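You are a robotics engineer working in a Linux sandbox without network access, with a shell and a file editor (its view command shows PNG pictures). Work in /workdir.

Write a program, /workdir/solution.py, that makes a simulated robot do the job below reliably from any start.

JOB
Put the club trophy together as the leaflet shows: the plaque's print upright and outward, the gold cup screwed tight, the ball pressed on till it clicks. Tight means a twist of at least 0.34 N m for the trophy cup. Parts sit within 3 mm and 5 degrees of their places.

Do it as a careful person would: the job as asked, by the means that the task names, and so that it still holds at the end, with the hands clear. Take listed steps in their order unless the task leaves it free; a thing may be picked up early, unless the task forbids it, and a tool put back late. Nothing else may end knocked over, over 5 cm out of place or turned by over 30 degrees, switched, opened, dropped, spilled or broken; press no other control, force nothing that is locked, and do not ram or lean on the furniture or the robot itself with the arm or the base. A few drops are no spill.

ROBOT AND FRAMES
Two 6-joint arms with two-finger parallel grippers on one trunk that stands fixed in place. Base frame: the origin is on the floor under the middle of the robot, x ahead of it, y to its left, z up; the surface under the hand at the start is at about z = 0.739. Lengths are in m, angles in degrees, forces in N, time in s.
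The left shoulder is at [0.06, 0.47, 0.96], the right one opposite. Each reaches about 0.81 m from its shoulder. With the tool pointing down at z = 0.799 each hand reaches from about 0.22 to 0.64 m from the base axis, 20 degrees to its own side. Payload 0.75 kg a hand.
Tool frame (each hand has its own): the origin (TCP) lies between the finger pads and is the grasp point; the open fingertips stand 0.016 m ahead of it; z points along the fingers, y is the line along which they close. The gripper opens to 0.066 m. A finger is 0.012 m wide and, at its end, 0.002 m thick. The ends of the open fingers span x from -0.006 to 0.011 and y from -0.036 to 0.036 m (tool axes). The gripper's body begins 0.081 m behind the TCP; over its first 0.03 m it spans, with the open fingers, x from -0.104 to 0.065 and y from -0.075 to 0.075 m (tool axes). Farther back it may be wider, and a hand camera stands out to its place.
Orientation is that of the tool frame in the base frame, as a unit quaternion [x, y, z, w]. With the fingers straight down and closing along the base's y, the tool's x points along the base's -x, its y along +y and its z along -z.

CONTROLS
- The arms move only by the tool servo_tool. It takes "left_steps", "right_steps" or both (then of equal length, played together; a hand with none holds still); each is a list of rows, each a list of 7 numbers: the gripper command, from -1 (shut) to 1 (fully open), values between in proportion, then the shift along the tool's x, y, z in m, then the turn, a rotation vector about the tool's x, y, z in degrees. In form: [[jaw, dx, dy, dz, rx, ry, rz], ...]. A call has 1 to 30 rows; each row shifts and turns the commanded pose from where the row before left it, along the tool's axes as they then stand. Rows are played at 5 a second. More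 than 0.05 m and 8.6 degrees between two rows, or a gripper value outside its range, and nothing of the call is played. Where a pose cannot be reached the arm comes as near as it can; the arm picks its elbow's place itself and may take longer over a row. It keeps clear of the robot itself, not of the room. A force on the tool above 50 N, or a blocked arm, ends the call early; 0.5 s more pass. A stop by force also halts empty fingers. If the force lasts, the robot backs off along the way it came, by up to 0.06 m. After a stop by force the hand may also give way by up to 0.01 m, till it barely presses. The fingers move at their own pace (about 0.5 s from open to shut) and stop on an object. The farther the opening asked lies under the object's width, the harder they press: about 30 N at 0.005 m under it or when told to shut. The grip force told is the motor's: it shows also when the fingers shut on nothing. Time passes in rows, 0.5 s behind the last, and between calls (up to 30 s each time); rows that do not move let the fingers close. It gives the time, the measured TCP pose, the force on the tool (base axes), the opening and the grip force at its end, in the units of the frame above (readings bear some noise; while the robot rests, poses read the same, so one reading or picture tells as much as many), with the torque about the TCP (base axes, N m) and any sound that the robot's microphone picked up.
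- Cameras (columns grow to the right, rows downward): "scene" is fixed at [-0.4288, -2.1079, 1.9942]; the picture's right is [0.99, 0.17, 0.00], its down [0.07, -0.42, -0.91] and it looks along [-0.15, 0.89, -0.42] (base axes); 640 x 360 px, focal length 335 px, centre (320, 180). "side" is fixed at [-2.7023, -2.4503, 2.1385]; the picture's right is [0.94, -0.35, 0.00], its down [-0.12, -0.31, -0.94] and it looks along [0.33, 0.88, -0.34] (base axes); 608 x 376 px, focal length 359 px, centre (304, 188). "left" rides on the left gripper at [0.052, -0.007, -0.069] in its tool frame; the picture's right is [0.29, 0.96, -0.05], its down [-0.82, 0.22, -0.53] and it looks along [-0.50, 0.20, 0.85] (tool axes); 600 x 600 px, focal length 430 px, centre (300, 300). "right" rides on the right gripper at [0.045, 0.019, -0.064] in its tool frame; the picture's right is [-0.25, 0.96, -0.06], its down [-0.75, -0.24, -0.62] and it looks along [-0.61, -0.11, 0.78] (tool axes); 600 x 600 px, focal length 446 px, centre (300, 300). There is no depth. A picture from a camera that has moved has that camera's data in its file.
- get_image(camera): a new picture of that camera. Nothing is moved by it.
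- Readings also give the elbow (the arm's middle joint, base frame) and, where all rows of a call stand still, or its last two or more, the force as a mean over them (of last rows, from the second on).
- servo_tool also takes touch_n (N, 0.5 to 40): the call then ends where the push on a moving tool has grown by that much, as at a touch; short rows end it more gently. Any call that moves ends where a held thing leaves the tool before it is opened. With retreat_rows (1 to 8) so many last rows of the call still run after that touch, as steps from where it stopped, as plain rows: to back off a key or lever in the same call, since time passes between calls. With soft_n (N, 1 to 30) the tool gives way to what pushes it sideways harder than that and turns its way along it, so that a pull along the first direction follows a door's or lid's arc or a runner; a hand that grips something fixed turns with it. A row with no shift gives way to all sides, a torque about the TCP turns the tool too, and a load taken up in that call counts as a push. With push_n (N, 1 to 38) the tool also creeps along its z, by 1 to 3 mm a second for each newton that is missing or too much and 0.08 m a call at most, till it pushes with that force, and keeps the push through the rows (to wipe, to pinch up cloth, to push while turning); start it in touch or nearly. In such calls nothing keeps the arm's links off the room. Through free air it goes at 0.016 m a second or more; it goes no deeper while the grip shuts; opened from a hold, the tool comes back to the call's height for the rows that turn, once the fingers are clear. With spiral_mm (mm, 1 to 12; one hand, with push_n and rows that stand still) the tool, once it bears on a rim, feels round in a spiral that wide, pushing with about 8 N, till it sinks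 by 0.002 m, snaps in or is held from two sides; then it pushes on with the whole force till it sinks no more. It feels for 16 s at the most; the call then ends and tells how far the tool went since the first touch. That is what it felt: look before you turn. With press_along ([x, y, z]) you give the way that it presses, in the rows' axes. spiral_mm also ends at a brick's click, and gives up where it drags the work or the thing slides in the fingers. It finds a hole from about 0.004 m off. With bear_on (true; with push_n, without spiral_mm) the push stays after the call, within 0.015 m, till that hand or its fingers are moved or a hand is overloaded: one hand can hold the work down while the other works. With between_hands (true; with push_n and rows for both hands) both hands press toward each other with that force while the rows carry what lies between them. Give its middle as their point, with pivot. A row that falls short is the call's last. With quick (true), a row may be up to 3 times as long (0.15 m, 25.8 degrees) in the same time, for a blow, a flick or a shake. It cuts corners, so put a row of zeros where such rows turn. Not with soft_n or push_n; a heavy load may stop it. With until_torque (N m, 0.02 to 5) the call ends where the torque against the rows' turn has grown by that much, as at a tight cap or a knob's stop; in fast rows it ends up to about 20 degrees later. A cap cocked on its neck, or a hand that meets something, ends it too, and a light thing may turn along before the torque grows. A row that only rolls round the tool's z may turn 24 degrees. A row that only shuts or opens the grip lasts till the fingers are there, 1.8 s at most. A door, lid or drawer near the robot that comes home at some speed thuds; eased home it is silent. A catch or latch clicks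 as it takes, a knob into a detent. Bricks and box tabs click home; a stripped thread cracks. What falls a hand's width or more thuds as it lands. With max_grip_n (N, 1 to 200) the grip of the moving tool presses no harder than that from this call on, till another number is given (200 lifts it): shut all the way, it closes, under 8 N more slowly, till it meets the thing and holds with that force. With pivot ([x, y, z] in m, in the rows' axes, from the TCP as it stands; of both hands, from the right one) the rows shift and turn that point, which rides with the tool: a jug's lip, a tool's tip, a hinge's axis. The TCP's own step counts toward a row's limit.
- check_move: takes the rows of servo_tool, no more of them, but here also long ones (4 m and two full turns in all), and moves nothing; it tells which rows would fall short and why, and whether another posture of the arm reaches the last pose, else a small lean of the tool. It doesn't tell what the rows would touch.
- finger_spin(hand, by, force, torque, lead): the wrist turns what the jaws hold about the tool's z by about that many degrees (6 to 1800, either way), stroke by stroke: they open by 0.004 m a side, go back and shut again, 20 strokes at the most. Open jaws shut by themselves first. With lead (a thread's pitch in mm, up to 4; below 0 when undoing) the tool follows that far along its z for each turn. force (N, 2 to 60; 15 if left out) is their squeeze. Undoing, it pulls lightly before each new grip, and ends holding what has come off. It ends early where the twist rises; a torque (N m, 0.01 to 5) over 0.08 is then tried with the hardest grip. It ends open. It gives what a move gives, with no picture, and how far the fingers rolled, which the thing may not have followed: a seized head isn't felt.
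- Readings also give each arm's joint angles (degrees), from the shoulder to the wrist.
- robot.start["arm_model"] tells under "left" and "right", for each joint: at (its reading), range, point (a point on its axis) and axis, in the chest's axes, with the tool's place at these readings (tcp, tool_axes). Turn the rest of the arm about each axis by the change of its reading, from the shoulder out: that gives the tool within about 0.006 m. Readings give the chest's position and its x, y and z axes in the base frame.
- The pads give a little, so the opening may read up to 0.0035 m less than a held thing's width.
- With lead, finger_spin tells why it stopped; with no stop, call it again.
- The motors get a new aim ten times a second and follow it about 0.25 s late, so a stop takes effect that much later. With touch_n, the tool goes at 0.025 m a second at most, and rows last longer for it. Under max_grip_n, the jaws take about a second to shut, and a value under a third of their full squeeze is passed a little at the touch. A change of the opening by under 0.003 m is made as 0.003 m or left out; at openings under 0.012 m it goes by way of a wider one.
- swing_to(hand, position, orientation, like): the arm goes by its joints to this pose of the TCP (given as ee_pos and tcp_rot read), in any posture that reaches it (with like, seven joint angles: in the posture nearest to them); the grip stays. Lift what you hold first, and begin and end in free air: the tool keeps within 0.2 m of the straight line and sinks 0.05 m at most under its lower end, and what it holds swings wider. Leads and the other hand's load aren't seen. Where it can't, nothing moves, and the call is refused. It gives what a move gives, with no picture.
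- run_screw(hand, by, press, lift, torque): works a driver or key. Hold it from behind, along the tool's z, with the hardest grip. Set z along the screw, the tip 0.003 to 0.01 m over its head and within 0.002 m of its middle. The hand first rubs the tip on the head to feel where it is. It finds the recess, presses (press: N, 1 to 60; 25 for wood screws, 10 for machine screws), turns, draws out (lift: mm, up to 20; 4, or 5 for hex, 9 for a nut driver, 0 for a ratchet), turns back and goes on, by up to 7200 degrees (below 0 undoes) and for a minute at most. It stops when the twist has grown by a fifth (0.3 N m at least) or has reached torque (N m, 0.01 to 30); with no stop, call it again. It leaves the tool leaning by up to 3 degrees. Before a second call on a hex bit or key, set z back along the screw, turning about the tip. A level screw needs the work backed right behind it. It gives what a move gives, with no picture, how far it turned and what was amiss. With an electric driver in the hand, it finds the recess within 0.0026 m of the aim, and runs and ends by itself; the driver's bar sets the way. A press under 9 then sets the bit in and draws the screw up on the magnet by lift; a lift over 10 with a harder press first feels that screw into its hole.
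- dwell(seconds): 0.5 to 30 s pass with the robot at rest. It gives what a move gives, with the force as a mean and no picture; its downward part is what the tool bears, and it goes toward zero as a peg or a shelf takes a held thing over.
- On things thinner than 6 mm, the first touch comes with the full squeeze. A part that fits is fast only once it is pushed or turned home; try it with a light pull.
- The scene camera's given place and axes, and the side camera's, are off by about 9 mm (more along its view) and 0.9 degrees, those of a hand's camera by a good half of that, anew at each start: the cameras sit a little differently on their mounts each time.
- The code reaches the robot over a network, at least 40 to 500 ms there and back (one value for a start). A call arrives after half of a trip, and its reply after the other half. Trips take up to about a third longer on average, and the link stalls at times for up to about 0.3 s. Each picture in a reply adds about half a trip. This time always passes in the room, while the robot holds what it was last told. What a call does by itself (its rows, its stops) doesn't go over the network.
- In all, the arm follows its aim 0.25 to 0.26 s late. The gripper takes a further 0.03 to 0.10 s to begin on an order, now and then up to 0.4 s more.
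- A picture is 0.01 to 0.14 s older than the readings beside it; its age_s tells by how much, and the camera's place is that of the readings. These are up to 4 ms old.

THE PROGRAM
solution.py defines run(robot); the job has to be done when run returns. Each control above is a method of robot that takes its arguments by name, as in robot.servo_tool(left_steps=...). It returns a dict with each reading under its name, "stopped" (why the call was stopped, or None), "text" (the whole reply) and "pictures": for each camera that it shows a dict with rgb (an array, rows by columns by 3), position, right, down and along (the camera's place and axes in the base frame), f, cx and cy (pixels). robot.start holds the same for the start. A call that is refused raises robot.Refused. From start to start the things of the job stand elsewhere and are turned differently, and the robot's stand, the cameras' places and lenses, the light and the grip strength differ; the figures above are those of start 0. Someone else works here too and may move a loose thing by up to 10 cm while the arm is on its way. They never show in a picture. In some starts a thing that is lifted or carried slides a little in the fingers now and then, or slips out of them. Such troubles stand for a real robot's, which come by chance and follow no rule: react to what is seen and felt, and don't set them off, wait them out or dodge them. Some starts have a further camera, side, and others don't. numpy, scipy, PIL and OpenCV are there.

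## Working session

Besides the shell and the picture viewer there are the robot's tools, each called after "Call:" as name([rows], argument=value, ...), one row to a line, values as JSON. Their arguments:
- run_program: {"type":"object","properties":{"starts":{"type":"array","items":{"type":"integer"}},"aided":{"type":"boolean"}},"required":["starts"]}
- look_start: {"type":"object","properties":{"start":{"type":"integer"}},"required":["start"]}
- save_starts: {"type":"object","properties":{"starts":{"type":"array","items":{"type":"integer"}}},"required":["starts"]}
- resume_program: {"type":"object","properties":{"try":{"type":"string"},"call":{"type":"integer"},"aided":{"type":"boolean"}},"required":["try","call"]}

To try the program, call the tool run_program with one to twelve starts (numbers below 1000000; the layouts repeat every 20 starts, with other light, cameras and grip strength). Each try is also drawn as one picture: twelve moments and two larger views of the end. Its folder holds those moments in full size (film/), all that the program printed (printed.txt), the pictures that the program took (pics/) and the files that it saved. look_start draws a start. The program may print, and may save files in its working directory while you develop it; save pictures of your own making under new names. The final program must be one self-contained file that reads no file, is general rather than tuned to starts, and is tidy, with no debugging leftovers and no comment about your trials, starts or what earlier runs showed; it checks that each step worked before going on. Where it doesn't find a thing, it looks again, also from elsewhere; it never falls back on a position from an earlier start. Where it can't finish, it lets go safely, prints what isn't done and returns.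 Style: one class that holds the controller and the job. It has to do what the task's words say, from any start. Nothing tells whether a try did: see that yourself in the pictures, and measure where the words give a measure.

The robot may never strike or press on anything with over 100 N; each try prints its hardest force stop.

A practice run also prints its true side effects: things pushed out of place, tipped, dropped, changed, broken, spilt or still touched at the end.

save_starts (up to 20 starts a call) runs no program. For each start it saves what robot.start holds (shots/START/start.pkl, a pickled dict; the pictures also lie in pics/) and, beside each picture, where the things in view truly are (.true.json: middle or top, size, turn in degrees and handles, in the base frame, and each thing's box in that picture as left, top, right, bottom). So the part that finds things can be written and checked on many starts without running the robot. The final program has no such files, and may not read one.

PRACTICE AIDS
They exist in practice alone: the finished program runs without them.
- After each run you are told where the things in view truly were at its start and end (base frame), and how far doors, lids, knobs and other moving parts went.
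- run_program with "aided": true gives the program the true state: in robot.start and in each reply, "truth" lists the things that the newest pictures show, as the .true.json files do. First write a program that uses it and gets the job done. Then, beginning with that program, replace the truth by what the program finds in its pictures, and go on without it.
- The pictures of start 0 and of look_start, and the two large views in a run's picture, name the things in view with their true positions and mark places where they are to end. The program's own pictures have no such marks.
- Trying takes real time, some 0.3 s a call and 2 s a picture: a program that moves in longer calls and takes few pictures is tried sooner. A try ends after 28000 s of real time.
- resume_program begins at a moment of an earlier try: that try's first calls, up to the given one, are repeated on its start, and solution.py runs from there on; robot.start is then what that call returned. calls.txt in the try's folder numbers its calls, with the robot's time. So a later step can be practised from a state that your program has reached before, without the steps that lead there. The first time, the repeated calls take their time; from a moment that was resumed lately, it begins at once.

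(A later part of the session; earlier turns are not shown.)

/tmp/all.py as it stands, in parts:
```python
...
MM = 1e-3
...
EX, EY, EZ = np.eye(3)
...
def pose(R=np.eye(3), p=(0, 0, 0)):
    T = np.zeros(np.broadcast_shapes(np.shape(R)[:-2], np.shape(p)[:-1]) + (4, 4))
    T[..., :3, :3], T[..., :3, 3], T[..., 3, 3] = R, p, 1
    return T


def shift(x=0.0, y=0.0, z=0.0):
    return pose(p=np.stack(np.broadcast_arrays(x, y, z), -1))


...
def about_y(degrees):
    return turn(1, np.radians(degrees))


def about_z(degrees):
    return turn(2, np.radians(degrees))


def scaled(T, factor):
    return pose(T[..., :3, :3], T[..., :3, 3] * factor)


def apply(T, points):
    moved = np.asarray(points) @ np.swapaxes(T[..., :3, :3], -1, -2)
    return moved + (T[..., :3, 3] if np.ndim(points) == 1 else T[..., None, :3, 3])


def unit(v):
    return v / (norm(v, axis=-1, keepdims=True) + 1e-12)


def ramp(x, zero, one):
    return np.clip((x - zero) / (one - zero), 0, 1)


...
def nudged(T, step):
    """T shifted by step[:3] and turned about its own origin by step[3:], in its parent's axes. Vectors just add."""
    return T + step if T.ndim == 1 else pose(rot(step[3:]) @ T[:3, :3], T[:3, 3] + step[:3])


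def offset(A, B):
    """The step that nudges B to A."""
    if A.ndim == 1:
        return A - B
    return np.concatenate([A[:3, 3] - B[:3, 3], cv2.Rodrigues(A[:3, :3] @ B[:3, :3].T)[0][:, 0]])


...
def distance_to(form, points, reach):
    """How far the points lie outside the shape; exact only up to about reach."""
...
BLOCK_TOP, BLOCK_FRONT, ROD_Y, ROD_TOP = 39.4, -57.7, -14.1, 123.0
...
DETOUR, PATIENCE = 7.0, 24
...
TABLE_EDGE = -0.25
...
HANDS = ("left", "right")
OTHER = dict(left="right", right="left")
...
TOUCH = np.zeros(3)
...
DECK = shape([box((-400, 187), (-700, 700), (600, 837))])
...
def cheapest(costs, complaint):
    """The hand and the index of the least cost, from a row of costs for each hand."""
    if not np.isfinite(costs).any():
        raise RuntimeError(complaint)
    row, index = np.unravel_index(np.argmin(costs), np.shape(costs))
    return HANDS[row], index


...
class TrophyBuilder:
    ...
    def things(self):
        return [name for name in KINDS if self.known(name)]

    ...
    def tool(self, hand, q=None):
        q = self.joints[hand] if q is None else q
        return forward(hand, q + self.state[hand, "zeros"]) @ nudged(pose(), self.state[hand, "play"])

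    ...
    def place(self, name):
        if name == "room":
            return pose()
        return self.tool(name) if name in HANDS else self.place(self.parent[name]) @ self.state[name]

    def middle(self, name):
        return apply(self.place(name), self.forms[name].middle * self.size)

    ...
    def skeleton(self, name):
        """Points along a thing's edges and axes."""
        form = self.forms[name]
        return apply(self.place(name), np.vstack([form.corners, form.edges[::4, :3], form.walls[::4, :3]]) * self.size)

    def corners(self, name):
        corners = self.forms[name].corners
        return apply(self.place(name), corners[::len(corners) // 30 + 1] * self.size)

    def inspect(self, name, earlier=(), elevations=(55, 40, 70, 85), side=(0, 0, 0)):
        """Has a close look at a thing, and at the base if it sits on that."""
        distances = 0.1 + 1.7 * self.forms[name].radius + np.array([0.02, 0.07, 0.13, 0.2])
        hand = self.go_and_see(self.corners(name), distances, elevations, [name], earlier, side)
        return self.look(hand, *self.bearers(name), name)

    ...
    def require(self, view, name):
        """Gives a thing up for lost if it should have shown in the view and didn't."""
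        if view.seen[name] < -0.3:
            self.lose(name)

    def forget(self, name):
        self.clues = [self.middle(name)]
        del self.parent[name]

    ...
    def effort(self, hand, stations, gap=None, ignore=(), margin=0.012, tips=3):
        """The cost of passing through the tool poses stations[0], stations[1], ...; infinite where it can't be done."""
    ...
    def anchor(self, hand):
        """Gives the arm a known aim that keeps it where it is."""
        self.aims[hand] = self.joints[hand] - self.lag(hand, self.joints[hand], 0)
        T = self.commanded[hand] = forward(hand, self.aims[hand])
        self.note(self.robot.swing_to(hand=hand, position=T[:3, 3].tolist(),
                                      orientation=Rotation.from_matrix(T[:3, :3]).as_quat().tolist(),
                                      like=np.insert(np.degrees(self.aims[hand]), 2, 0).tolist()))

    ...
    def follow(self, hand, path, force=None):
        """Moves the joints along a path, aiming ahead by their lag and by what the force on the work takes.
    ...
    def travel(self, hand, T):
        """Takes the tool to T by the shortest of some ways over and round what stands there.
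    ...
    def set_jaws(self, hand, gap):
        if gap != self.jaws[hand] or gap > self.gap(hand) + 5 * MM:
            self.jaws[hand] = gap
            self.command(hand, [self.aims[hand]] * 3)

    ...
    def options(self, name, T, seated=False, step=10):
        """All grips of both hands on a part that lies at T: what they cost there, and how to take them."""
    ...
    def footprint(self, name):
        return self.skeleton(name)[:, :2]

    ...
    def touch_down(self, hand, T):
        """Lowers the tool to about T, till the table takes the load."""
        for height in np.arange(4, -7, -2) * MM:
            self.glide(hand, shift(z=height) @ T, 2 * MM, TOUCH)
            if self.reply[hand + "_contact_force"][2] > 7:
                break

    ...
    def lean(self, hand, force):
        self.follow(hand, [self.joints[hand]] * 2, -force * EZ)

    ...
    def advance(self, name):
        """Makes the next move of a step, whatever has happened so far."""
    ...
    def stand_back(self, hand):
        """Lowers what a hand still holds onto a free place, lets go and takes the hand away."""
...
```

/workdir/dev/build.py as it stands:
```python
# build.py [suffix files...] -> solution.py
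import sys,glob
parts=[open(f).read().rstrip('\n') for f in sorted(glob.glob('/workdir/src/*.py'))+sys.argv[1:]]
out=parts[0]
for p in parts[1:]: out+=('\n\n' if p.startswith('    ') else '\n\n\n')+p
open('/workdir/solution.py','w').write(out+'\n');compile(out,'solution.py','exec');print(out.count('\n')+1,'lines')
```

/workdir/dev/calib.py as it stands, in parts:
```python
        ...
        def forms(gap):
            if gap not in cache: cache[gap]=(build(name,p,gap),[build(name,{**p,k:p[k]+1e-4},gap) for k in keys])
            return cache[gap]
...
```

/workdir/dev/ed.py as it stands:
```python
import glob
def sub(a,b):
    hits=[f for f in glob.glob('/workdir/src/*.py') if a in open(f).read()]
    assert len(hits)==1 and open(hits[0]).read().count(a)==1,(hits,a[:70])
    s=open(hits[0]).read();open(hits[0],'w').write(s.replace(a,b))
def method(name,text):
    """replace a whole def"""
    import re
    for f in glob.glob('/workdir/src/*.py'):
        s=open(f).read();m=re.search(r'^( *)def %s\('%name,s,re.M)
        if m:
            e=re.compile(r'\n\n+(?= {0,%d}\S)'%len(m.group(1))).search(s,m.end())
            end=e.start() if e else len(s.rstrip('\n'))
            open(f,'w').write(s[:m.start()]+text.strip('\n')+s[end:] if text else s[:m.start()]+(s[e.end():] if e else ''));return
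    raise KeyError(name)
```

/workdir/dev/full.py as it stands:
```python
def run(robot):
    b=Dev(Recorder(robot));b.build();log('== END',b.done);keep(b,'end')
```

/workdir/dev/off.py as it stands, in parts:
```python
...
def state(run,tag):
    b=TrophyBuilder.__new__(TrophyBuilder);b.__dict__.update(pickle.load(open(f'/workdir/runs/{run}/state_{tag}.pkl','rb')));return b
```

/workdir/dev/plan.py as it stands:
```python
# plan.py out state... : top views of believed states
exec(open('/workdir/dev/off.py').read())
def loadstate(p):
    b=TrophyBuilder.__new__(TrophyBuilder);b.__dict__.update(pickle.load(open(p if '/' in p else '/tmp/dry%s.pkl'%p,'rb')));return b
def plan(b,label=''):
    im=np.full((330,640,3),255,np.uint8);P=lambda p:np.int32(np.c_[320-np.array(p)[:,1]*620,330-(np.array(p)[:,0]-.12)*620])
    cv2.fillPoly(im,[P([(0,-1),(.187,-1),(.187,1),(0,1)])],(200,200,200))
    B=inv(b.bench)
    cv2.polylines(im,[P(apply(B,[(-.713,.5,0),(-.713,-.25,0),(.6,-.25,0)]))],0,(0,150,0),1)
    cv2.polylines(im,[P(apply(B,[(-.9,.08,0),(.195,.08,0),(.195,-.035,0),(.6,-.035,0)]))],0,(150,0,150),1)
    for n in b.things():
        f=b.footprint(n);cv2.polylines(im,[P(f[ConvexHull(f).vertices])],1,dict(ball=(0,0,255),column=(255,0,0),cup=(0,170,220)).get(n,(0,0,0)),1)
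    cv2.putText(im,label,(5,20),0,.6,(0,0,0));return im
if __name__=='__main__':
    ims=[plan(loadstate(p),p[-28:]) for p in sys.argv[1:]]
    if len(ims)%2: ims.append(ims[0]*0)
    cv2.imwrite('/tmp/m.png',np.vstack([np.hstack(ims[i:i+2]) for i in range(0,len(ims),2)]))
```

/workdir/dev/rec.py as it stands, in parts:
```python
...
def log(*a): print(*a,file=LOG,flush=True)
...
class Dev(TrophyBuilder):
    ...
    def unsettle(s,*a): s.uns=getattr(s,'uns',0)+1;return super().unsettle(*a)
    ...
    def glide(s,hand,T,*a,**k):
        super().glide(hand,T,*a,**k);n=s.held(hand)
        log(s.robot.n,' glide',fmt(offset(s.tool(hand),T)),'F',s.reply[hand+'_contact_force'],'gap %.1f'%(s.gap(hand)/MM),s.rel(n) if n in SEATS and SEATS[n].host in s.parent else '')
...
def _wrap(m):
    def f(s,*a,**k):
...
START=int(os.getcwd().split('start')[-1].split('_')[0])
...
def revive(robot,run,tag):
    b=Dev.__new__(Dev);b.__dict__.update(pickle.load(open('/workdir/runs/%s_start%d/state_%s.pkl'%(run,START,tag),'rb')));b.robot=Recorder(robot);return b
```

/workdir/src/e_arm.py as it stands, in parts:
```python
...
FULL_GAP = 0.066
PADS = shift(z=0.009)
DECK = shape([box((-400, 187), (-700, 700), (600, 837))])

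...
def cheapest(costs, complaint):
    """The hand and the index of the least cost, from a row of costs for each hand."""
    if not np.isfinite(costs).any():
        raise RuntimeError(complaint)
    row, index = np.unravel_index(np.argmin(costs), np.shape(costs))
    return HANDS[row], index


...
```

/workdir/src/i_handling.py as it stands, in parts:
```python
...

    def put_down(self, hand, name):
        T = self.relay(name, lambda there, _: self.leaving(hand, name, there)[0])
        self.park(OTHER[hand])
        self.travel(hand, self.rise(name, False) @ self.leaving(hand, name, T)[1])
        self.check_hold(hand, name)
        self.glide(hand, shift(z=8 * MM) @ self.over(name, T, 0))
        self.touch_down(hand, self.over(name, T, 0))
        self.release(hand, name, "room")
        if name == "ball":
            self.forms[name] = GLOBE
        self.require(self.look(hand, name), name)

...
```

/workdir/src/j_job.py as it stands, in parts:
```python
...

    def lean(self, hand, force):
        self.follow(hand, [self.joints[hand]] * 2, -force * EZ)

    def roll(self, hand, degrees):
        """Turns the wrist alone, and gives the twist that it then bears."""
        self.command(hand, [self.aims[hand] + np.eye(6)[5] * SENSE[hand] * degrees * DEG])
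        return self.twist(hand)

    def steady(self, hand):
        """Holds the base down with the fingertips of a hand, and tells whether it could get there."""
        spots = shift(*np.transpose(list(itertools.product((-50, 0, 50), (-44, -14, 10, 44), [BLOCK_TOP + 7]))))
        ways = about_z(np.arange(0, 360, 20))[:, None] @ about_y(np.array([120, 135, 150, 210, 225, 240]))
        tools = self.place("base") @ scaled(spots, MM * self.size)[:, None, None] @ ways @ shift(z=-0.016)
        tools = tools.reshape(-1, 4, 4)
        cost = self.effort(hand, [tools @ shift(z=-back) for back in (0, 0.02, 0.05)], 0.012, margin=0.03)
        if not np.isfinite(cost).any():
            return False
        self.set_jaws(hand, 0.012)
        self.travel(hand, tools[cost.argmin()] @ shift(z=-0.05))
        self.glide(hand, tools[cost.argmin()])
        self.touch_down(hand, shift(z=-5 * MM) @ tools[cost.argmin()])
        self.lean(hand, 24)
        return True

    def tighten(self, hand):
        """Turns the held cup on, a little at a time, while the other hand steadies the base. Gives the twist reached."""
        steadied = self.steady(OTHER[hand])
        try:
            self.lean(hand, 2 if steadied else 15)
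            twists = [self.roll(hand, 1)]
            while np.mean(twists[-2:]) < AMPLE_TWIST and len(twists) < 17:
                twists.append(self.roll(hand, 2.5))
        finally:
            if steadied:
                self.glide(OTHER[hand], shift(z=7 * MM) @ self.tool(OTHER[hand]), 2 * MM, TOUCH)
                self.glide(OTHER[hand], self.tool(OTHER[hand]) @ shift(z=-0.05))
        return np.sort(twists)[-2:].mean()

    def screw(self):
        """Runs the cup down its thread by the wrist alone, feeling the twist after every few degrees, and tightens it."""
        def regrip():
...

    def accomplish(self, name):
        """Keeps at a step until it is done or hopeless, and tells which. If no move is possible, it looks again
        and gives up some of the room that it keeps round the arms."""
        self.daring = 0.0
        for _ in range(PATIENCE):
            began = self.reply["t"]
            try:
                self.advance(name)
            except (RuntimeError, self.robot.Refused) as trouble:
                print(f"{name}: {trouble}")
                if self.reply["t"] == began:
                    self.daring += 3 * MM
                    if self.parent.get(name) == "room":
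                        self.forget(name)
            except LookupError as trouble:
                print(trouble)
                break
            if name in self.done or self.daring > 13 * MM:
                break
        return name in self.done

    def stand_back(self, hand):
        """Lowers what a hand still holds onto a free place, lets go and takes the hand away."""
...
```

View /tmp/m.png

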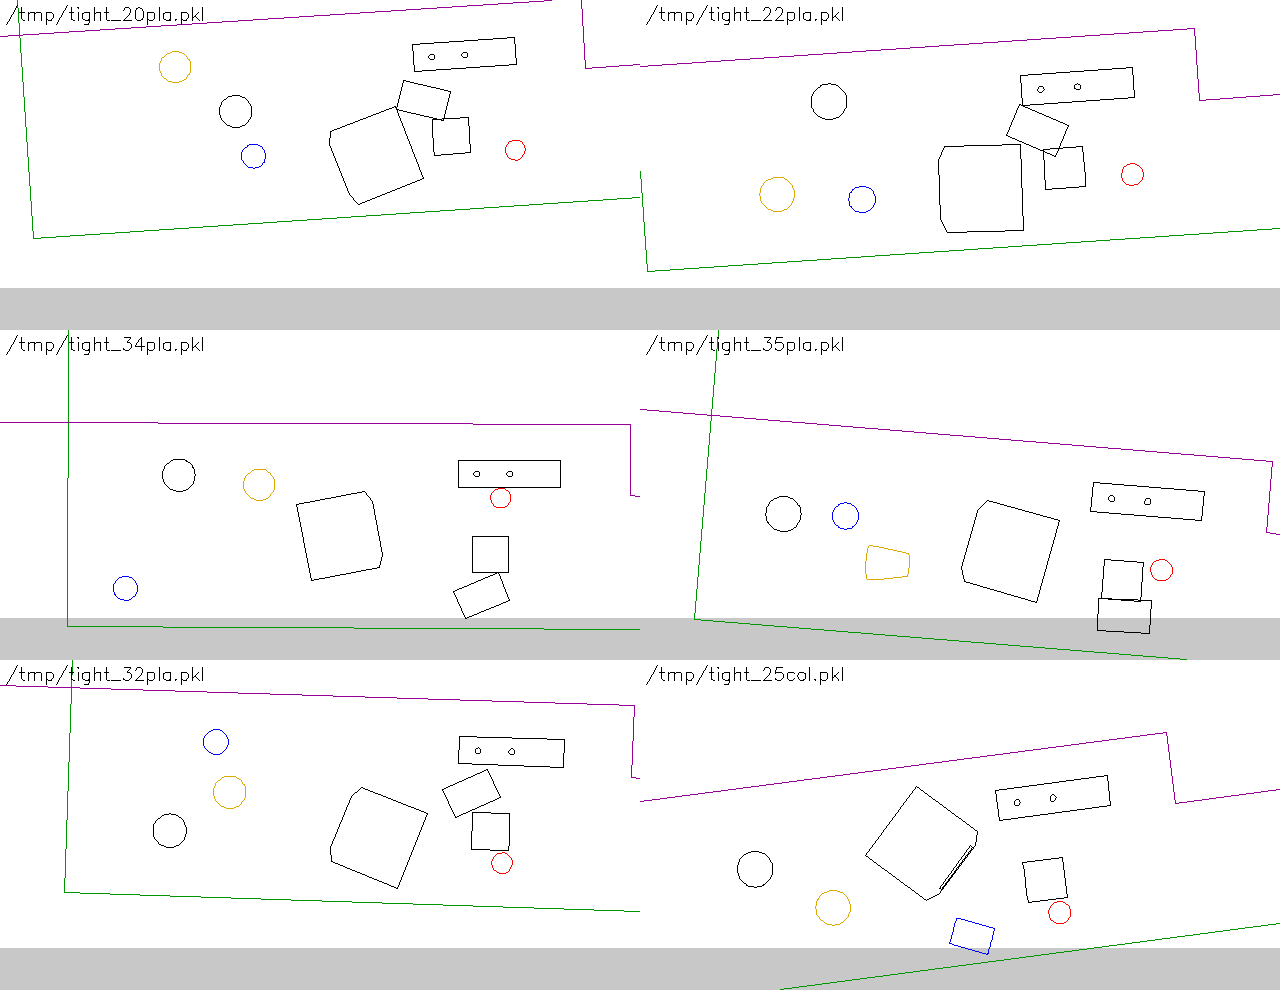

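```bash
cd /workdir && cat > /tmp/e.py <<'EOF'
exec(open('/workdir/dev/ed.py').read())
sub('''    def put_down(self, hand, name):''','''    def lean(self, hand, force):
        self.follow(hand, [self.joints[hand]] * 2, -force * EZ)

    def bear_on(self, hand, T, gap, force):
        """Sets the fingertips down, with the tool at T, and presses."""
        self.set_jaws(hand, gap)
        self.travel(hand, HOVER @ T @ shift(z=-0.05))
        self.glide(hand, HOVER @ T)
        self.touch_down(hand, shift(z=2 * MM) @ T)
        self.lean(hand, force)

    def lift_off(self, hand):
        self.glide(hand, HOVER @ self.tool(hand), 2 * MM, TOUCH)
        self.glide(hand, self.tool(hand) @ shift(z=-0.05))

    def ways_out(self, name):
        """Free ways on which a part can slide over the table, each as a row of moves; short ones to open places first."""
        pivot = pose(p=self.middle(name))
        grid = np.array(list(itertools.product(np.arange(0.02, 0.15, 0.02), range(0, 360, 15), range(-60, 61, 20))))
        length, heading, twist = grid.T[..., None]
        share = np.linspace(0, 1, 9)
        ways = pivot @ about_z(heading) @ shift(share * length) @ about_z(share * twist - heading) @ inv(pivot)
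        points = apply(ways, self.skeleton(name))
        room = np.min([distance_to(self.forms[other], apply(inv(self.place(other)), points) / self.size, 0.02).min(-1)
                       for other in self.things() if other != name] + [apply(self.bench, points)[..., 1].min(-1) - TABLE_EDGE], 0)
        free = room.min(1) > np.minimum(room[:, 0], 0) - 2 * MM - self.daring
        left = np.minimum(room[:, -1], distance_to(DECK, points[:, -1], 0).min(-1) - 0.03)
        return ways[free][(np.abs(grid) @ (10, 0, 0.01) + 3 * ramp(left, 0.025, -0.025))[free].argsort()]

    def slide_out(self, name):
        """With the fingertips on top of it, slides a flat part to where a hand can take it. Tells whether there was a way."""
        top = self.middle(name) + self.forms[name].half.min() * self.size * EZ
        tools = (pose(p=top) @ about_z(np.arange(0, 360, 15))[:, None] @ about_y(np.arange(120, 241, 15)) @ TIPS).reshape(-1, 4, 4)
        for way in self.ways_out(name)[:40]:
            stations = [HOVER @ way[i] @ tools @ shift(z=-back) for i, back in ((0, 0), (0, 0.05), (4, 0), (8, 0), (8, 0.05))]
            costs = [self.effort(hand, stations, 0.025, (name, OTHER[hand])) + tools[:, 2, 2] for hand in HANDS]
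            if np.isfinite(costs).any() and np.isfinite(self.options(name, way[-1] @ self.place(name))[0]).any():
                break
        else:
            return False
        hand, best = cheapest(costs, f"no hand can slide the {name}")
        self.park(OTHER[hand])
        self.bear_on(hand, tools[best], 0.025, 7)
        start = self.tool(hand)
        self.glide(hand, way[-1] @ start, 4 * MM, 3 * unit(apply(way[-1], top) - top) - 7 * EZ)
        self.state[name] = nudged(pose(p=top), offset(self.tool(hand), start) * (1, 1, 0, 0, 0, 1)) @ pose(p=-top) @ self.state[name]
        self.unsettle(name, 2)
        self.lift_off(hand)
        self.require(self.inspect(name), name)
        return True

    def put_down(self, hand, name):''')
sub('''    def lean(self, hand, force):
        self.follow(hand, [self.joints[hand]] * 2, -force * EZ)

    def roll(''','''    def roll(''')
sub('''PADS = shift(z=0.009)
''','''PADS, TIPS, HOVER = shift(z=0.009), shift(z=-0.016), shift(z=0.007)
''')
method('steady','''
    def steady(self, hand):
        """Holds the base down with the fingertips of a hand, and tells whether it could get there."""
        spots = shift(*np.transpose(list(itertools.product((-50, 0, 50), (-44, -14, 10, 44), [BLOCK_TOP]))))
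        ways = about_z(np.arange(0, 360, 20))[:, None] @ about_y(np.array([120, 135, 150, 210, 225, 240]))
        tools = (self.place("base") @ scaled(spots, MM * self.size)[:, None, None] @ ways @ TIPS).reshape(-1, 4, 4)
        cost = self.effort(hand, [HOVER @ tools @ shift(z=-back) for back in (0, 0.02, 0.05)], 0.012, margin=0.03)
        if np.isfinite(cost).any():
            self.bear_on(hand, tools[cost.argmin()], 0.012, 24)
        return np.isfinite(cost).any()
''')
sub('''                self.glide(OTHER[hand], shift(z=7 * MM) @ self.tool(OTHER[hand]), 2 * MM, TOUCH)
                self.glide(OTHER[hand], self.tool(OTHER[hand]) @ shift(z=-0.05))
''','''                self.lift_off(OTHER[hand])
''')
sub('''        if not np.isfinite(costs).any():
            raise RuntimeError(f"no hand can take the {name}")
''','''        if not np.isfinite(costs).any():
            if name in ("plaque", "disc") and self.corners(name)[:, 2].max() < self.table + 0.016 and self.slide_out(name):
                return
            raise RuntimeError(f"no hand can take the {name}")
''')
method('accomplish','''
    def accomplish(self, name):
        """Keeps at a step until it is done or hopeless, and tells which. If a trouble comes back, it looks anew
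        and gives up some of the room that it keeps round the arms."""
        self.daring, troubles = 0.0, set()
        for _ in range(PATIENCE):
            try:
                self.advance(name)
            except (RuntimeError, self.robot.Refused) as trouble:
                print(f"{name}: {trouble}")
                if str(trouble) in troubles:
                    self.daring = min(self.daring + 3 * MM, 12 * MM)
                    if self.parent.get(name) == "room":
                        self.forget(name)
                troubles.add(str(trouble))
            except LookupError as trouble:
                print(trouble)
                break
            if name in self.done:
                break
        return name in self.done
''')
EOF
python /tmp/e.py && cat dev/off.py | head -20 && cat > /tmp/t.py <<'EOF'
__name__='x'
exec(open('/workdir/dev/plan.py').read())
import time
ims=[]
class Stop(Exception):pass
for k in (20,22,34,35,32):
    b=loadstate('/tmp/tight_%dpla.pkl'%k);b.daring=0.
    def park(h):
        import inspect;f=inspect.currentframe().f_back.f_locals
        raise Stop(f['way'][-1],f['hand'],f['tools'][f['best']],np.min(f['costs']))
    b.park=park;t=time.time()
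    for d in (0,3,6,9,12):
        b.daring=d*MM
        try: print(k,d,b.slide_out('plaque'),len(b.ways_out('plaque')),'%.1f'%(b.corners('plaque')[:,2].max()/MM-b.table/MM))
        except Stop as e:
            w,h,T,c=e.args;im=plan(b,str(k));b.state['plaque']=w@b.state['plaque'];ims.append(im//2+plan(b)//2)
            print(k,d,h,T[:3,2].round(2),'%.1f'%c,'t %.1f'%(time.time()-t),b.options('plaque',b.place('plaque'))[0].min());break
if len(ims)%2: ims.append(ims[0]*0)
cv2.imwrite('/tmp/m.png',np.vstack([np.hstack(ims[i:i+2]) for i in range(0,len(ims),2)]))
EOF
python dev/build.py dev/rec.py dev/full.py; python /tmp/t.py
```

```text
# offline survey: B,views=load(run)
exec(open('/workdir/dev/replay.py').read())
def load(run,upto=24):
    R=replies(run);_,_,st=next(R)
    b=TrophyBuilder(Record(start=st));views=[]
    for h in HANDS: b.photograph(h,st['pictures'][h])
    for i,(n,kw,r) in enumerate(R):
        if i+1>upto: break
        if n=='get_image': v=b.photograph(kw['camera'],r['pictures'][kw['camera']]);v.n=i+1;views.append(v)
        else: b.note(r)
    return b,views
def state(run,tag):
    b=TrophyBuilder.__new__(TrophyBuilder);b.__dict__.update(pickle.load(open(f'/workdir/runs/{run}/state_{tag}.pkl','rb')));return b
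2176 lines
20 0 right [ 0.22  0.13 -0.97] 1.1 t 0.6 4.590546121469266
22 0 right [-0.  0. -1.] -0.0 t 0.5 3.2823695215656206
34 0 right [-0.25  0.07 -0.97] -1.0 t 0.4 5.560487475844541
35 0 False 202 12.1
35 3 False 266 12.1
35 6 False 627 12.1
35 9 False 766 12.1
35 12 right [-0.26  0.   -0.97] 2.9 t 6.6 0.31607740148725866
32 0 right [-0.  0. -1.] -1.0 t 0.5 0.7330219015470174
```

View /tmp/m.png

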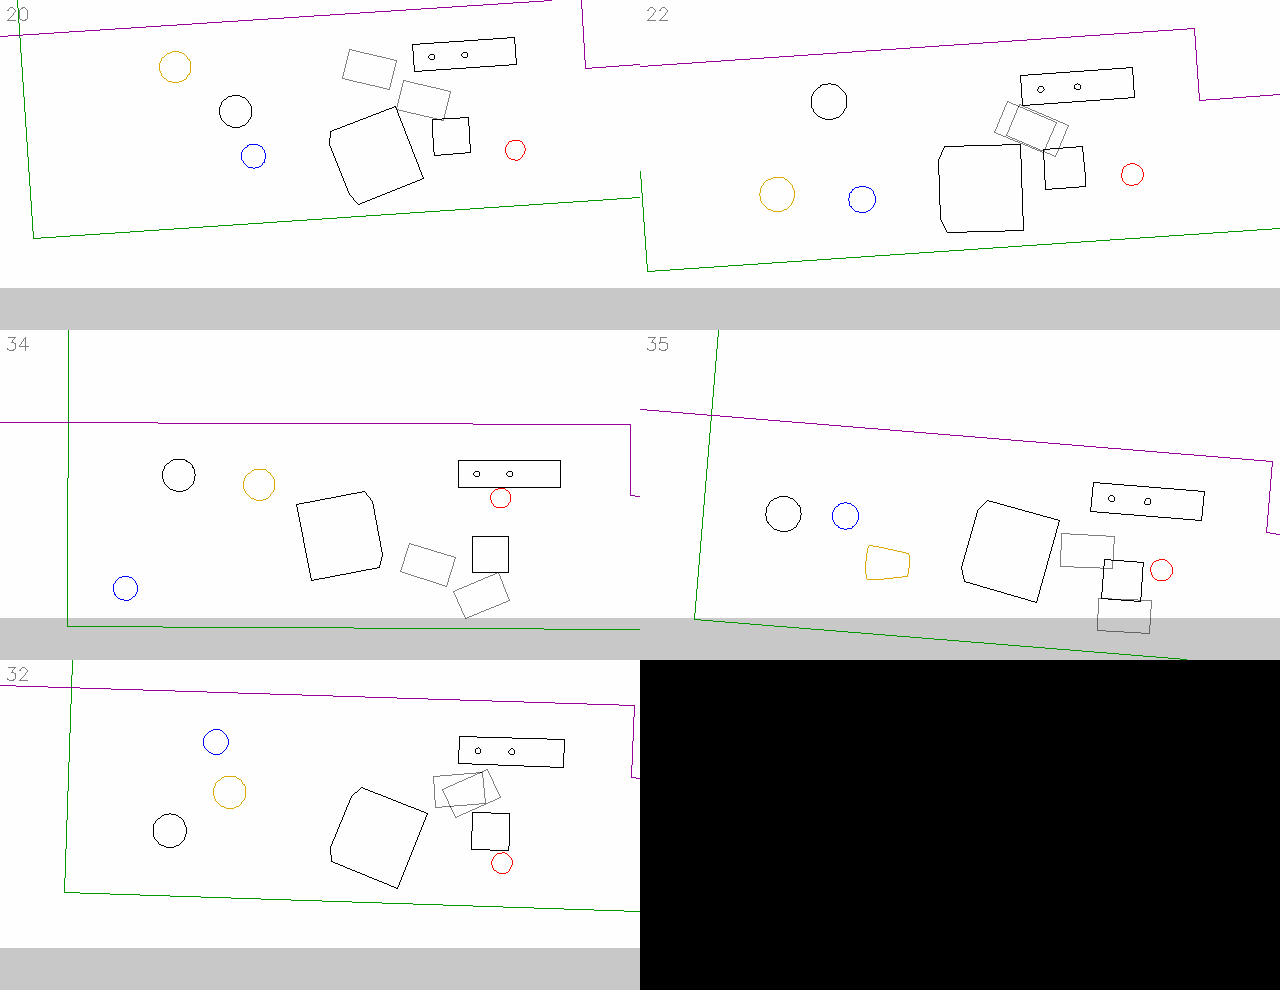

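```bash
cd /workdir && cat > /tmp/e.py <<'EOF'
exec(open('/workdir/dev/ed.py').read())
method('ways_out','''
    def ways_out(self, name):
        """Free ways on which a part can slide over the table, each as a row of moves; short ones to open places first."""
        pivot, share = pose(p=self.middle(name)), np.linspace(0, 1, 9)
        grid = np.array(list(itertools.product(np.arange(0.02, 0.15, 0.02), range(0, 360, 15), range(-60, 61, 20))))
        length, heading, twist = grid.T[..., None]
        ways = pivot @ about_z(heading) @ shift(share * length) @ about_z(share * twist - heading) @ inv(pivot)
        points = apply(ways, self.skeleton(name))
        borders = [ConvexHull(self.footprint(other)).equations for other in self.things() if other != name]
        borders.append(self.bench[1:2, [0, 1, 3]] - (0, 0, TABLE_EDGE))
        room = np.min([(points[..., :2] @ lines.T[:2] + lines.T[2]).max(-1).min(-1) for lines in borders], 0)
        free = room.min(1) > np.minimum(room[:, 0], 0) - 2 * MM
        gained = np.minimum(room[:, -1], distance_to(DECK, points[:, -1], 0).min(-1) / 2 - 0.01)
        return ways[free][(np.abs(grid) @ (10, 0, 0.01) + 6 * ramp(gained, 0.025, -0.025))[free].argsort()]
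''')
method('slide_out','''
    def slide_out(self, name):
        """With the fingertips on top of it, slides a flat part to where there is more room. Tells whether there was a way."""
        top = self.middle(name) + self.forms[name].half.min() * self.size * EZ
        tools = about_z(np.arange(0, 360, 15))[:, None] @ about_y(np.arange(120, 241, 15)) @ TIPS
        tools = (pose(p=top) @ shift(np.array([0, 0.012]))[:, None, None] @ tools).reshape(-1, 4, 4)
        for way in self.ways_out(name)[:40]:
            stations = [HOVER @ way[i] @ tools @ shift(z=-back) for i, back in ((0, 0), (0, 0.05), (4, 0), (8, 0), (8, 0.05))]
            costs = [self.effort(hand, stations, 0.025, (name, OTHER[hand])) + tools[:, 2, 2] + 50 * tools[:, 0, 3] for hand in HANDS]
            if np.isfinite(costs).any():
                break
        else:
            return False
        hand, best = cheapest(costs, f"no hand can slide the {name}")
        self.park(OTHER[hand])
        self.bear_on(hand, tools[best], 0.025, 7)
        start = self.tool(hand)
        self.glide(hand, way[-1] @ start, 4 * MM, 3 * unit(apply(way[-1], top) - top) - 7 * EZ)
        self.state[name] = nudged(pose(p=top), offset(self.tool(hand), start) * (1, 1, 0, 0, 0, 1)) @ pose(p=-top) @ self.state[name]
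        self.unsettle(name, 2)
        self.lift_off(hand)
        self.require(self.inspect(name), name)
        return True
''')
EOF
python /tmp/e.py; cat > /tmp/t.py <<'EOF'
__name__='x'
exec(open('/workdir/dev/plan.py').read())
import time
ims=[]
class Stop(Exception):pass
for k in (20,22,34,35,32):
    b=loadstate('/tmp/tight_%dpla.pkl'%k);b.daring=0.
    def park(h):
        import inspect;f=inspect.currentframe().f_back.f_locals
        raise Stop(f['way'][-1],f['hand'],f['tools'][f['best']],np.min(f['costs']))
    b.park=park;t=time.time();im=plan(b,str(k))
    for d in range(6):
        try: print(k,b.daring,b.slide_out('plaque'),len(b.ways_out('plaque')));b.daring+=3*MM
        except Stop as e:
            w,h,T,c=e.args;b.state['plaque']=w@b.state['plaque'];im=np.minimum(im,plan(b)//2+127)
            o=b.options('plaque',b.place('plaque'))[0].min()
            print(k,b.daring,h,T[:3,2].round(2),'%.1f'%c,'t %.1f'%(time.time()-t),o)
            if o<np.inf: break
    ims.append(im)
if len(ims)%2: ims.append(ims[0]*0)
cv2.imwrite('/tmp/m.png',cv2.resize(np.vstack([np.hstack(ims[i:i+2]) for i in range(0,len(ims),2)]),None,fx=.7,fy=.7,interpolation=cv2.INTER_AREA))
EOF
python dev/build.py dev/rec.py dev/full.py; python /tmp/t.py
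```

```text
2177 lines
20 0.0 right [ 0.25  0.07 -0.97] 25.0 t 2.7 4.590546121469266
22 0.0 right [ 0.22  0.13 -0.97] 25.2 t 2.1 2.035021639801956
34 0.0 right [-0.25  0.07 -0.97] 10.6 t 2.2 inf
34 0.0 right [-0.18 -0.18 -0.97] 12.2 t 4.5 4.589897973006077
35 0.0 right [-0.48  0.13 -0.87] 10.1 t 2.4 inf
35 0.0 right [-0.48  0.13 -0.87] 10.1 t 4.8 inf
35 0.0 right [-0.48  0.13 -0.87] 10.1 t 7.1 inf
35 0.0 right [-0.48  0.13 -0.87] 10.9 t 9.4 inf
35 0.0 right [-0.25  0.07 -0.97] 11.9 t 11.5 inf
35 0.0 right [-0.22  0.13 -0.97] 11.3 t 13.6 inf
32 0.0 right [ 0.26 -0.   -0.97] 20.7 t 2.1 0.7330219015470174
```

View /tmp/m.png

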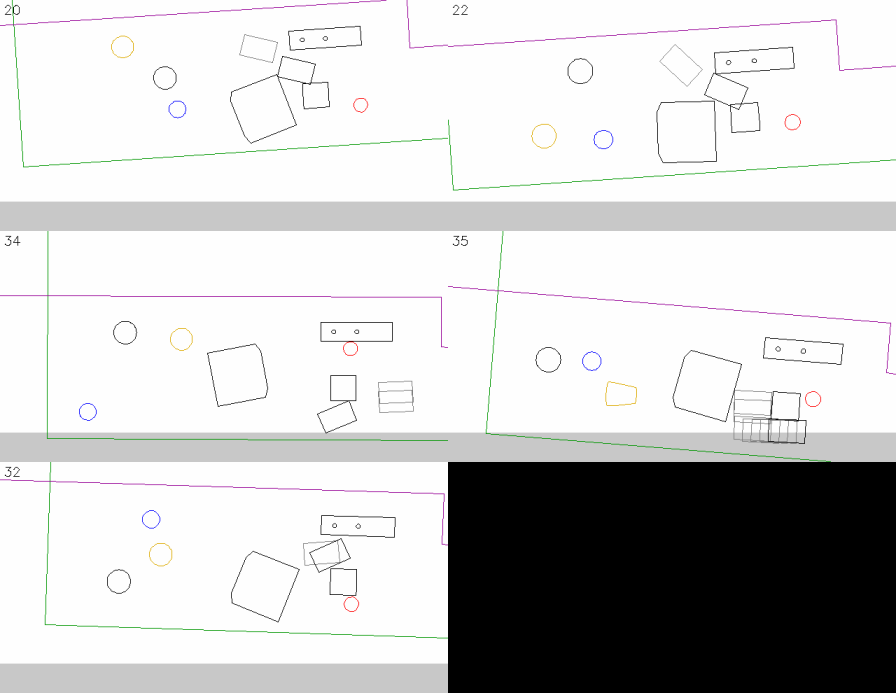

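```bash
cd /workdir && cat > /tmp/e.py <<'EOF'
exec(open('/workdir/dev/ed.py').read())
sub('''np.abs(grid) @ (10, 0, 0.01)''','''np.abs(grid - (0.08, 0, 0)) @ (10, 0, 0.01)''')
sub('''each as a row of moves; short ones to open places first.''','''each as a row of moves; those to open places first.''')
EOF
python /tmp/e.py; python dev/build.py dev/rec.py dev/full.py; python /tmp/t.py; cat dev/t_screw.py; for k in 20 22 34 35; do grep -n "DROP\|XX" runs/027_start$k/log.txt | head -4 | cut -c1-110; ls runs/027_start$k | grep state | sort -t_ -k2 -n | tr '\n' ' '; echo; done; cat dev/full.py dev/build.py
```

```text
2177 lines
20 0.0 right [ 0.25  0.07 -0.97] 25.0 t 2.4 4.590546121469266
22 0.0 right [ 0.22  0.13 -0.97] 25.2 t 2.0 2.035021639801956
34 0.0 right [-0.25  0.07 -0.97] 10.6 t 2.1 inf
34 0.0 right [-0.22 -0.13 -0.97] 12.2 t 4.3 0.03612359673952931
35 0.0 right [-0.26  0.   -0.97] 10.7 t 2.1 inf
35 0.0 right [-0.26  0.   -0.97] 11.5 t 4.3 inf
35 0.0 right [-0.18  0.18 -0.97] 11.7 t 6.4 inf
35 0.0 right [-0.18  0.18 -0.97] 12.7 t 8.6 inf
35 0.0 right [-0.18  0.18 -0.97] 11.7 t 10.7 inf
35 0.0 right [-0.18  0.18 -0.97] 12.7 t 12.8 inf
32 0.0 right [ 0.25 -0.07 -0.97] 22.8 t 2.1 0.20089531534094807
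def run(robot):
    global AMPLE_TWIST
    AMPLE_TWIST=3
    import glob
    tag={10:'224',0:'212'}.get(START)
    b=revive(robot,'020',tag);b.commanded={}
    b.lag_trim={h:np.zeros((2,6)) for h in HANDS}
    for h in HANDS: b.anchor(h)
    _t=b.tighten
    def roll(h,d,n):
        for _ in range(n):
            b.command(h,[b.aims[h]+np.eye(6)[5]*SENSE[h]*d*DEG]);log(b.robot.n,'R',d,'tw %.2f q6 %.2f aim %.2f'%(TrophyBuilder.twist(b,h),b.joints[h][5]/DEG,b.aims[h][5]/DEG),b.reply[h+'_contact_force'],b.reply[OTHER[h]+'_contact_force'],(b.tool(OTHER[h])[:3,3]/MM).round(1),'z %.1f'%(b.tool(h)[2,3]/MM))
    def tighten(h):
        log('steady',b.steady(OTHER[h]));b.lean(h,2)
        b.robot.get_image(camera='scene');b.robot.get_image(camera=OTHER[h])
        roll(h,1,12);roll(h,0,3);roll(h,-.4,12);roll(h,.4,12);roll(h,3,3)
        b.robot.get_image(camera=OTHER[h])
        o=OTHER[h];b.glide(o,shift(z=7*MM)@b.tool(o),2*MM,TOUCH);b.glide(o,b.tool(o)@shift(z=-.05));return 1
    b.tighten=tighten
    b.secure('cup')
69:90 == DROP plaque [ 510. -181.  889.] gap 0.0
70:90 XX insert RuntimeError("the plaque isn't where it was") < _travel travel follow lose
79:125 XX RuntimeError('no hand can take the plaque') < fetch
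83:127 XX RuntimeError('no hand can take the plaque') < fetch
state_end.pkl state_2.pkl state_43.pkl state_73.pkl state_87.pkl state_90.pkl state_125.pkl state_127.pkl state_129.pkl state_131.pkl state_133.pkl state_135.pkl state_137.pkl state_139.pkl state_141.pkl state_143.pkl state_145.pkl state_147.pkl state_149.pkl state_151.pkl state_153.pkl state_155.pkl state_157.pkl state_159.pkl state_161.pkl state_163.pkl state_165.pkl 
90:116 == DROP plaque [ 451. -118.  871.] gap 0.0
91:116 XX insert RuntimeError("the plaque isn't where it was") < _travel travel follow lose
99:127 XX read_print RuntimeError("the plaque isn't where it was") < require lose
105:135 XX RuntimeError('no hand can take the plaque') < fetch
state_end.pkl state_2.pkl state_44.pkl state_66.pkl state_98.pkl state_113.pkl state_116.pkl state_127.pkl state_135.pkl state_137.pkl state_139.pkl state_141.pkl state_143.pkl state_145.pkl state_147.pkl state_149.pkl state_151.pkl state_153.pkl state_155.pkl state_157.pkl state_159.pkl state_161.pkl state_163.pkl state_165.pkl state_167.pkl state_169.pkl state_171.pkl state_173.pkl 
46:64 == DROP plaque [ 291. -278.  847.] gap 0.0
47:64 XX insert RuntimeError("the plaque isn't where it was") < _travel travel follow lose
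53:73 XX RuntimeError('no hand can take the plaque') < fetch
57:75 XX RuntimeError('no hand can take the plaque') < fetch
state_end.pkl state_2.pkl state_47.pkl state_61.pkl state_64.pkl state_73.pkl state_75.pkl state_77.pkl state_79.pkl state_81.pkl state_83.pkl state_85.pkl state_87.pkl state_89.pkl state_91.pkl state_93.pkl state_95.pkl state_97.pkl state_99.pkl state_101.pkl state_103.pkl state_105.pkl state_107.pkl state_109.pkl state_111.pkl state_113.pkl 
43:60 XX put_down RuntimeError("the cup isn't where it was") < _travel travel follow command lose
59:83 == DROP plaque [ 305. -160.  913.] gap 0.0
60:83 XX insert RuntimeError("the plaque isn't where it was") < _travel travel follow lose
66:92 XX RuntimeError('no hand can take the plaque') < fetch
state_end.pkl state_2.pkl state_46.pkl state_57.pkl state_60.pkl state_67.pkl state_80.pkl state_83.pkl state_92.pkl state_100.pkl state_108.pkl state_120.pkl state_154.pkl 
def run(robot):
    b=Dev(Recorder(robot));b.build();log('== END',b.done);keep(b,'end')
# build.py [suffix files...] -> solution.py
import sys,glob
parts=[open(f).read().rstrip('\n') for f in sorted(glob.glob('/workdir/src/*.py'))+sys.argv[1:]]
out=parts[0]
for p in parts[1:]: out+=('\n\n' if p.startswith('    ') else '\n\n\n')+p
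open('/workdir/solution.py','w').write(out+'\n');compile(out,'solution.py','exec');print(out.count('\n')+1,'lines')
```

```bash
cd /workdir && cat > /tmp/e.py <<'EOF'
exec(open('/workdir/dev/ed.py').read())
sub('''        return ways[free][(np.abs(grid - (0.08, 0, 0)) @ (10, 0, 0.01) + 6 * ramp(gained, 0.025, -0.025))[free].argsort()]
''','''        cost = np.abs(grid - (0.08, 0, 0)) @ (10, 0, 0.01) + 6 * ramp(gained, 0.025, -0.025)
        return sorted(ways[free][cost[free].argsort()[:40]],
                      key=lambda way: np.isinf(self.options(name, way[-1] @ self.place(name))[0]).all())
''')
sub('''those to open places first.''','''those that allow a grip first.''')
sub('''self.ways_out(name)[:40]:''','''self.ways_out(name):''')
EOF
python /tmp/e.py; python dev/build.py dev/rec.py dev/full.py; python /tmp/t.py; cat > dev/t_slide.py <<'EOF'
Dev.slide_out=_wrap('slide_out')
def run(robot):
    b=revive(robot,'027',{20:'125',22:'135',34:'73',35:'92'}[START]);b.commanded={}
    for h in HANDS: b.anchor(h)
    log('== RESULT',b.accomplish('plaque'))
    for h in HANDS: b.stand_back(h)
EOF
python dev/build.py dev/rec.py dev/t_slide.py
```

```text
2179 lines
20 0.0 right [ 0.25  0.07 -0.97] 25.0 t 3.0 4.590546121469266
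22 0.0 right [ 0.22  0.13 -0.97] 25.2 t 2.9 2.035021639801956
34 0.0 right [-0.25 -0.07 -0.97] 10.8 t 2.6 0.7318095331870413
35 0.0 right [-0.26  0.   -0.97] 10.7 t 2.7 inf
35 0.0 right [-0.26  0.   -0.97] 11.5 t 5.8 inf
35 0.0 right [-0.18  0.18 -0.97] 14.1 t 8.4 3.4067775354020364
32 0.0 right [ 0.25 -0.07 -0.97] 22.8 t 2.7 0.20089531534094807
2183 lines
```

Call:
resume_program(try="027_start20", call=125, aided=true)

```text
start 20: the program ran to its end; ended at 877 s after 181 calls; force stops 0; side effects: none; picture: runs/028_start20/film.png
truly, at the start (base frame, m): trophy base middle [0.543, 0.0, 0.798], turned -161.0 degrees; model cue middle [0.555, -0.18, 0.826], turned -86.0 degrees; model cue middle [0.559, -0.233, 0.826], turned -86.0 degrees; trophy column middle [0.395, 0.108, 0.768], turned 140.0 degrees; marble disc middle [0.466, 0.137, 0.745], turned 81.0 degrees; plaque middle [0.427, -0.211, 0.768], turned -86.0 degrees; trophy cup middle [0.538, 0.235, 0.768], turned 8.0 degrees; ball finial middle [0.424, -0.089, 0.753], turned 99.0 degrees; trophy leaflet middle [0.709, 0.254, 0.867], turned -87.0 degrees
truly, at the end (base frame, m): trophy base middle [0.395, -0.084, 0.798], turned -158.0 degrees; model cue middle [0.559, -0.233, 0.826], turned -86.0 degrees; trophy column middle [0.395, 0.108, 0.768], turned 140.0 degrees; marble disc middle [0.466, 0.137, 0.745], turned 81.0 degrees; plaque middle [0.38, -0.026, 0.787], turned 21.0 degrees; trophy cup middle [0.538, 0.235, 0.768], turned 8.0 degrees; ball finial middle [0.403, -0.311, 0.753], turned 122.0 degrees
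plaque: the fingers missed the plaque
plaque: the plaque isn't where it was
can't find the plaque
```

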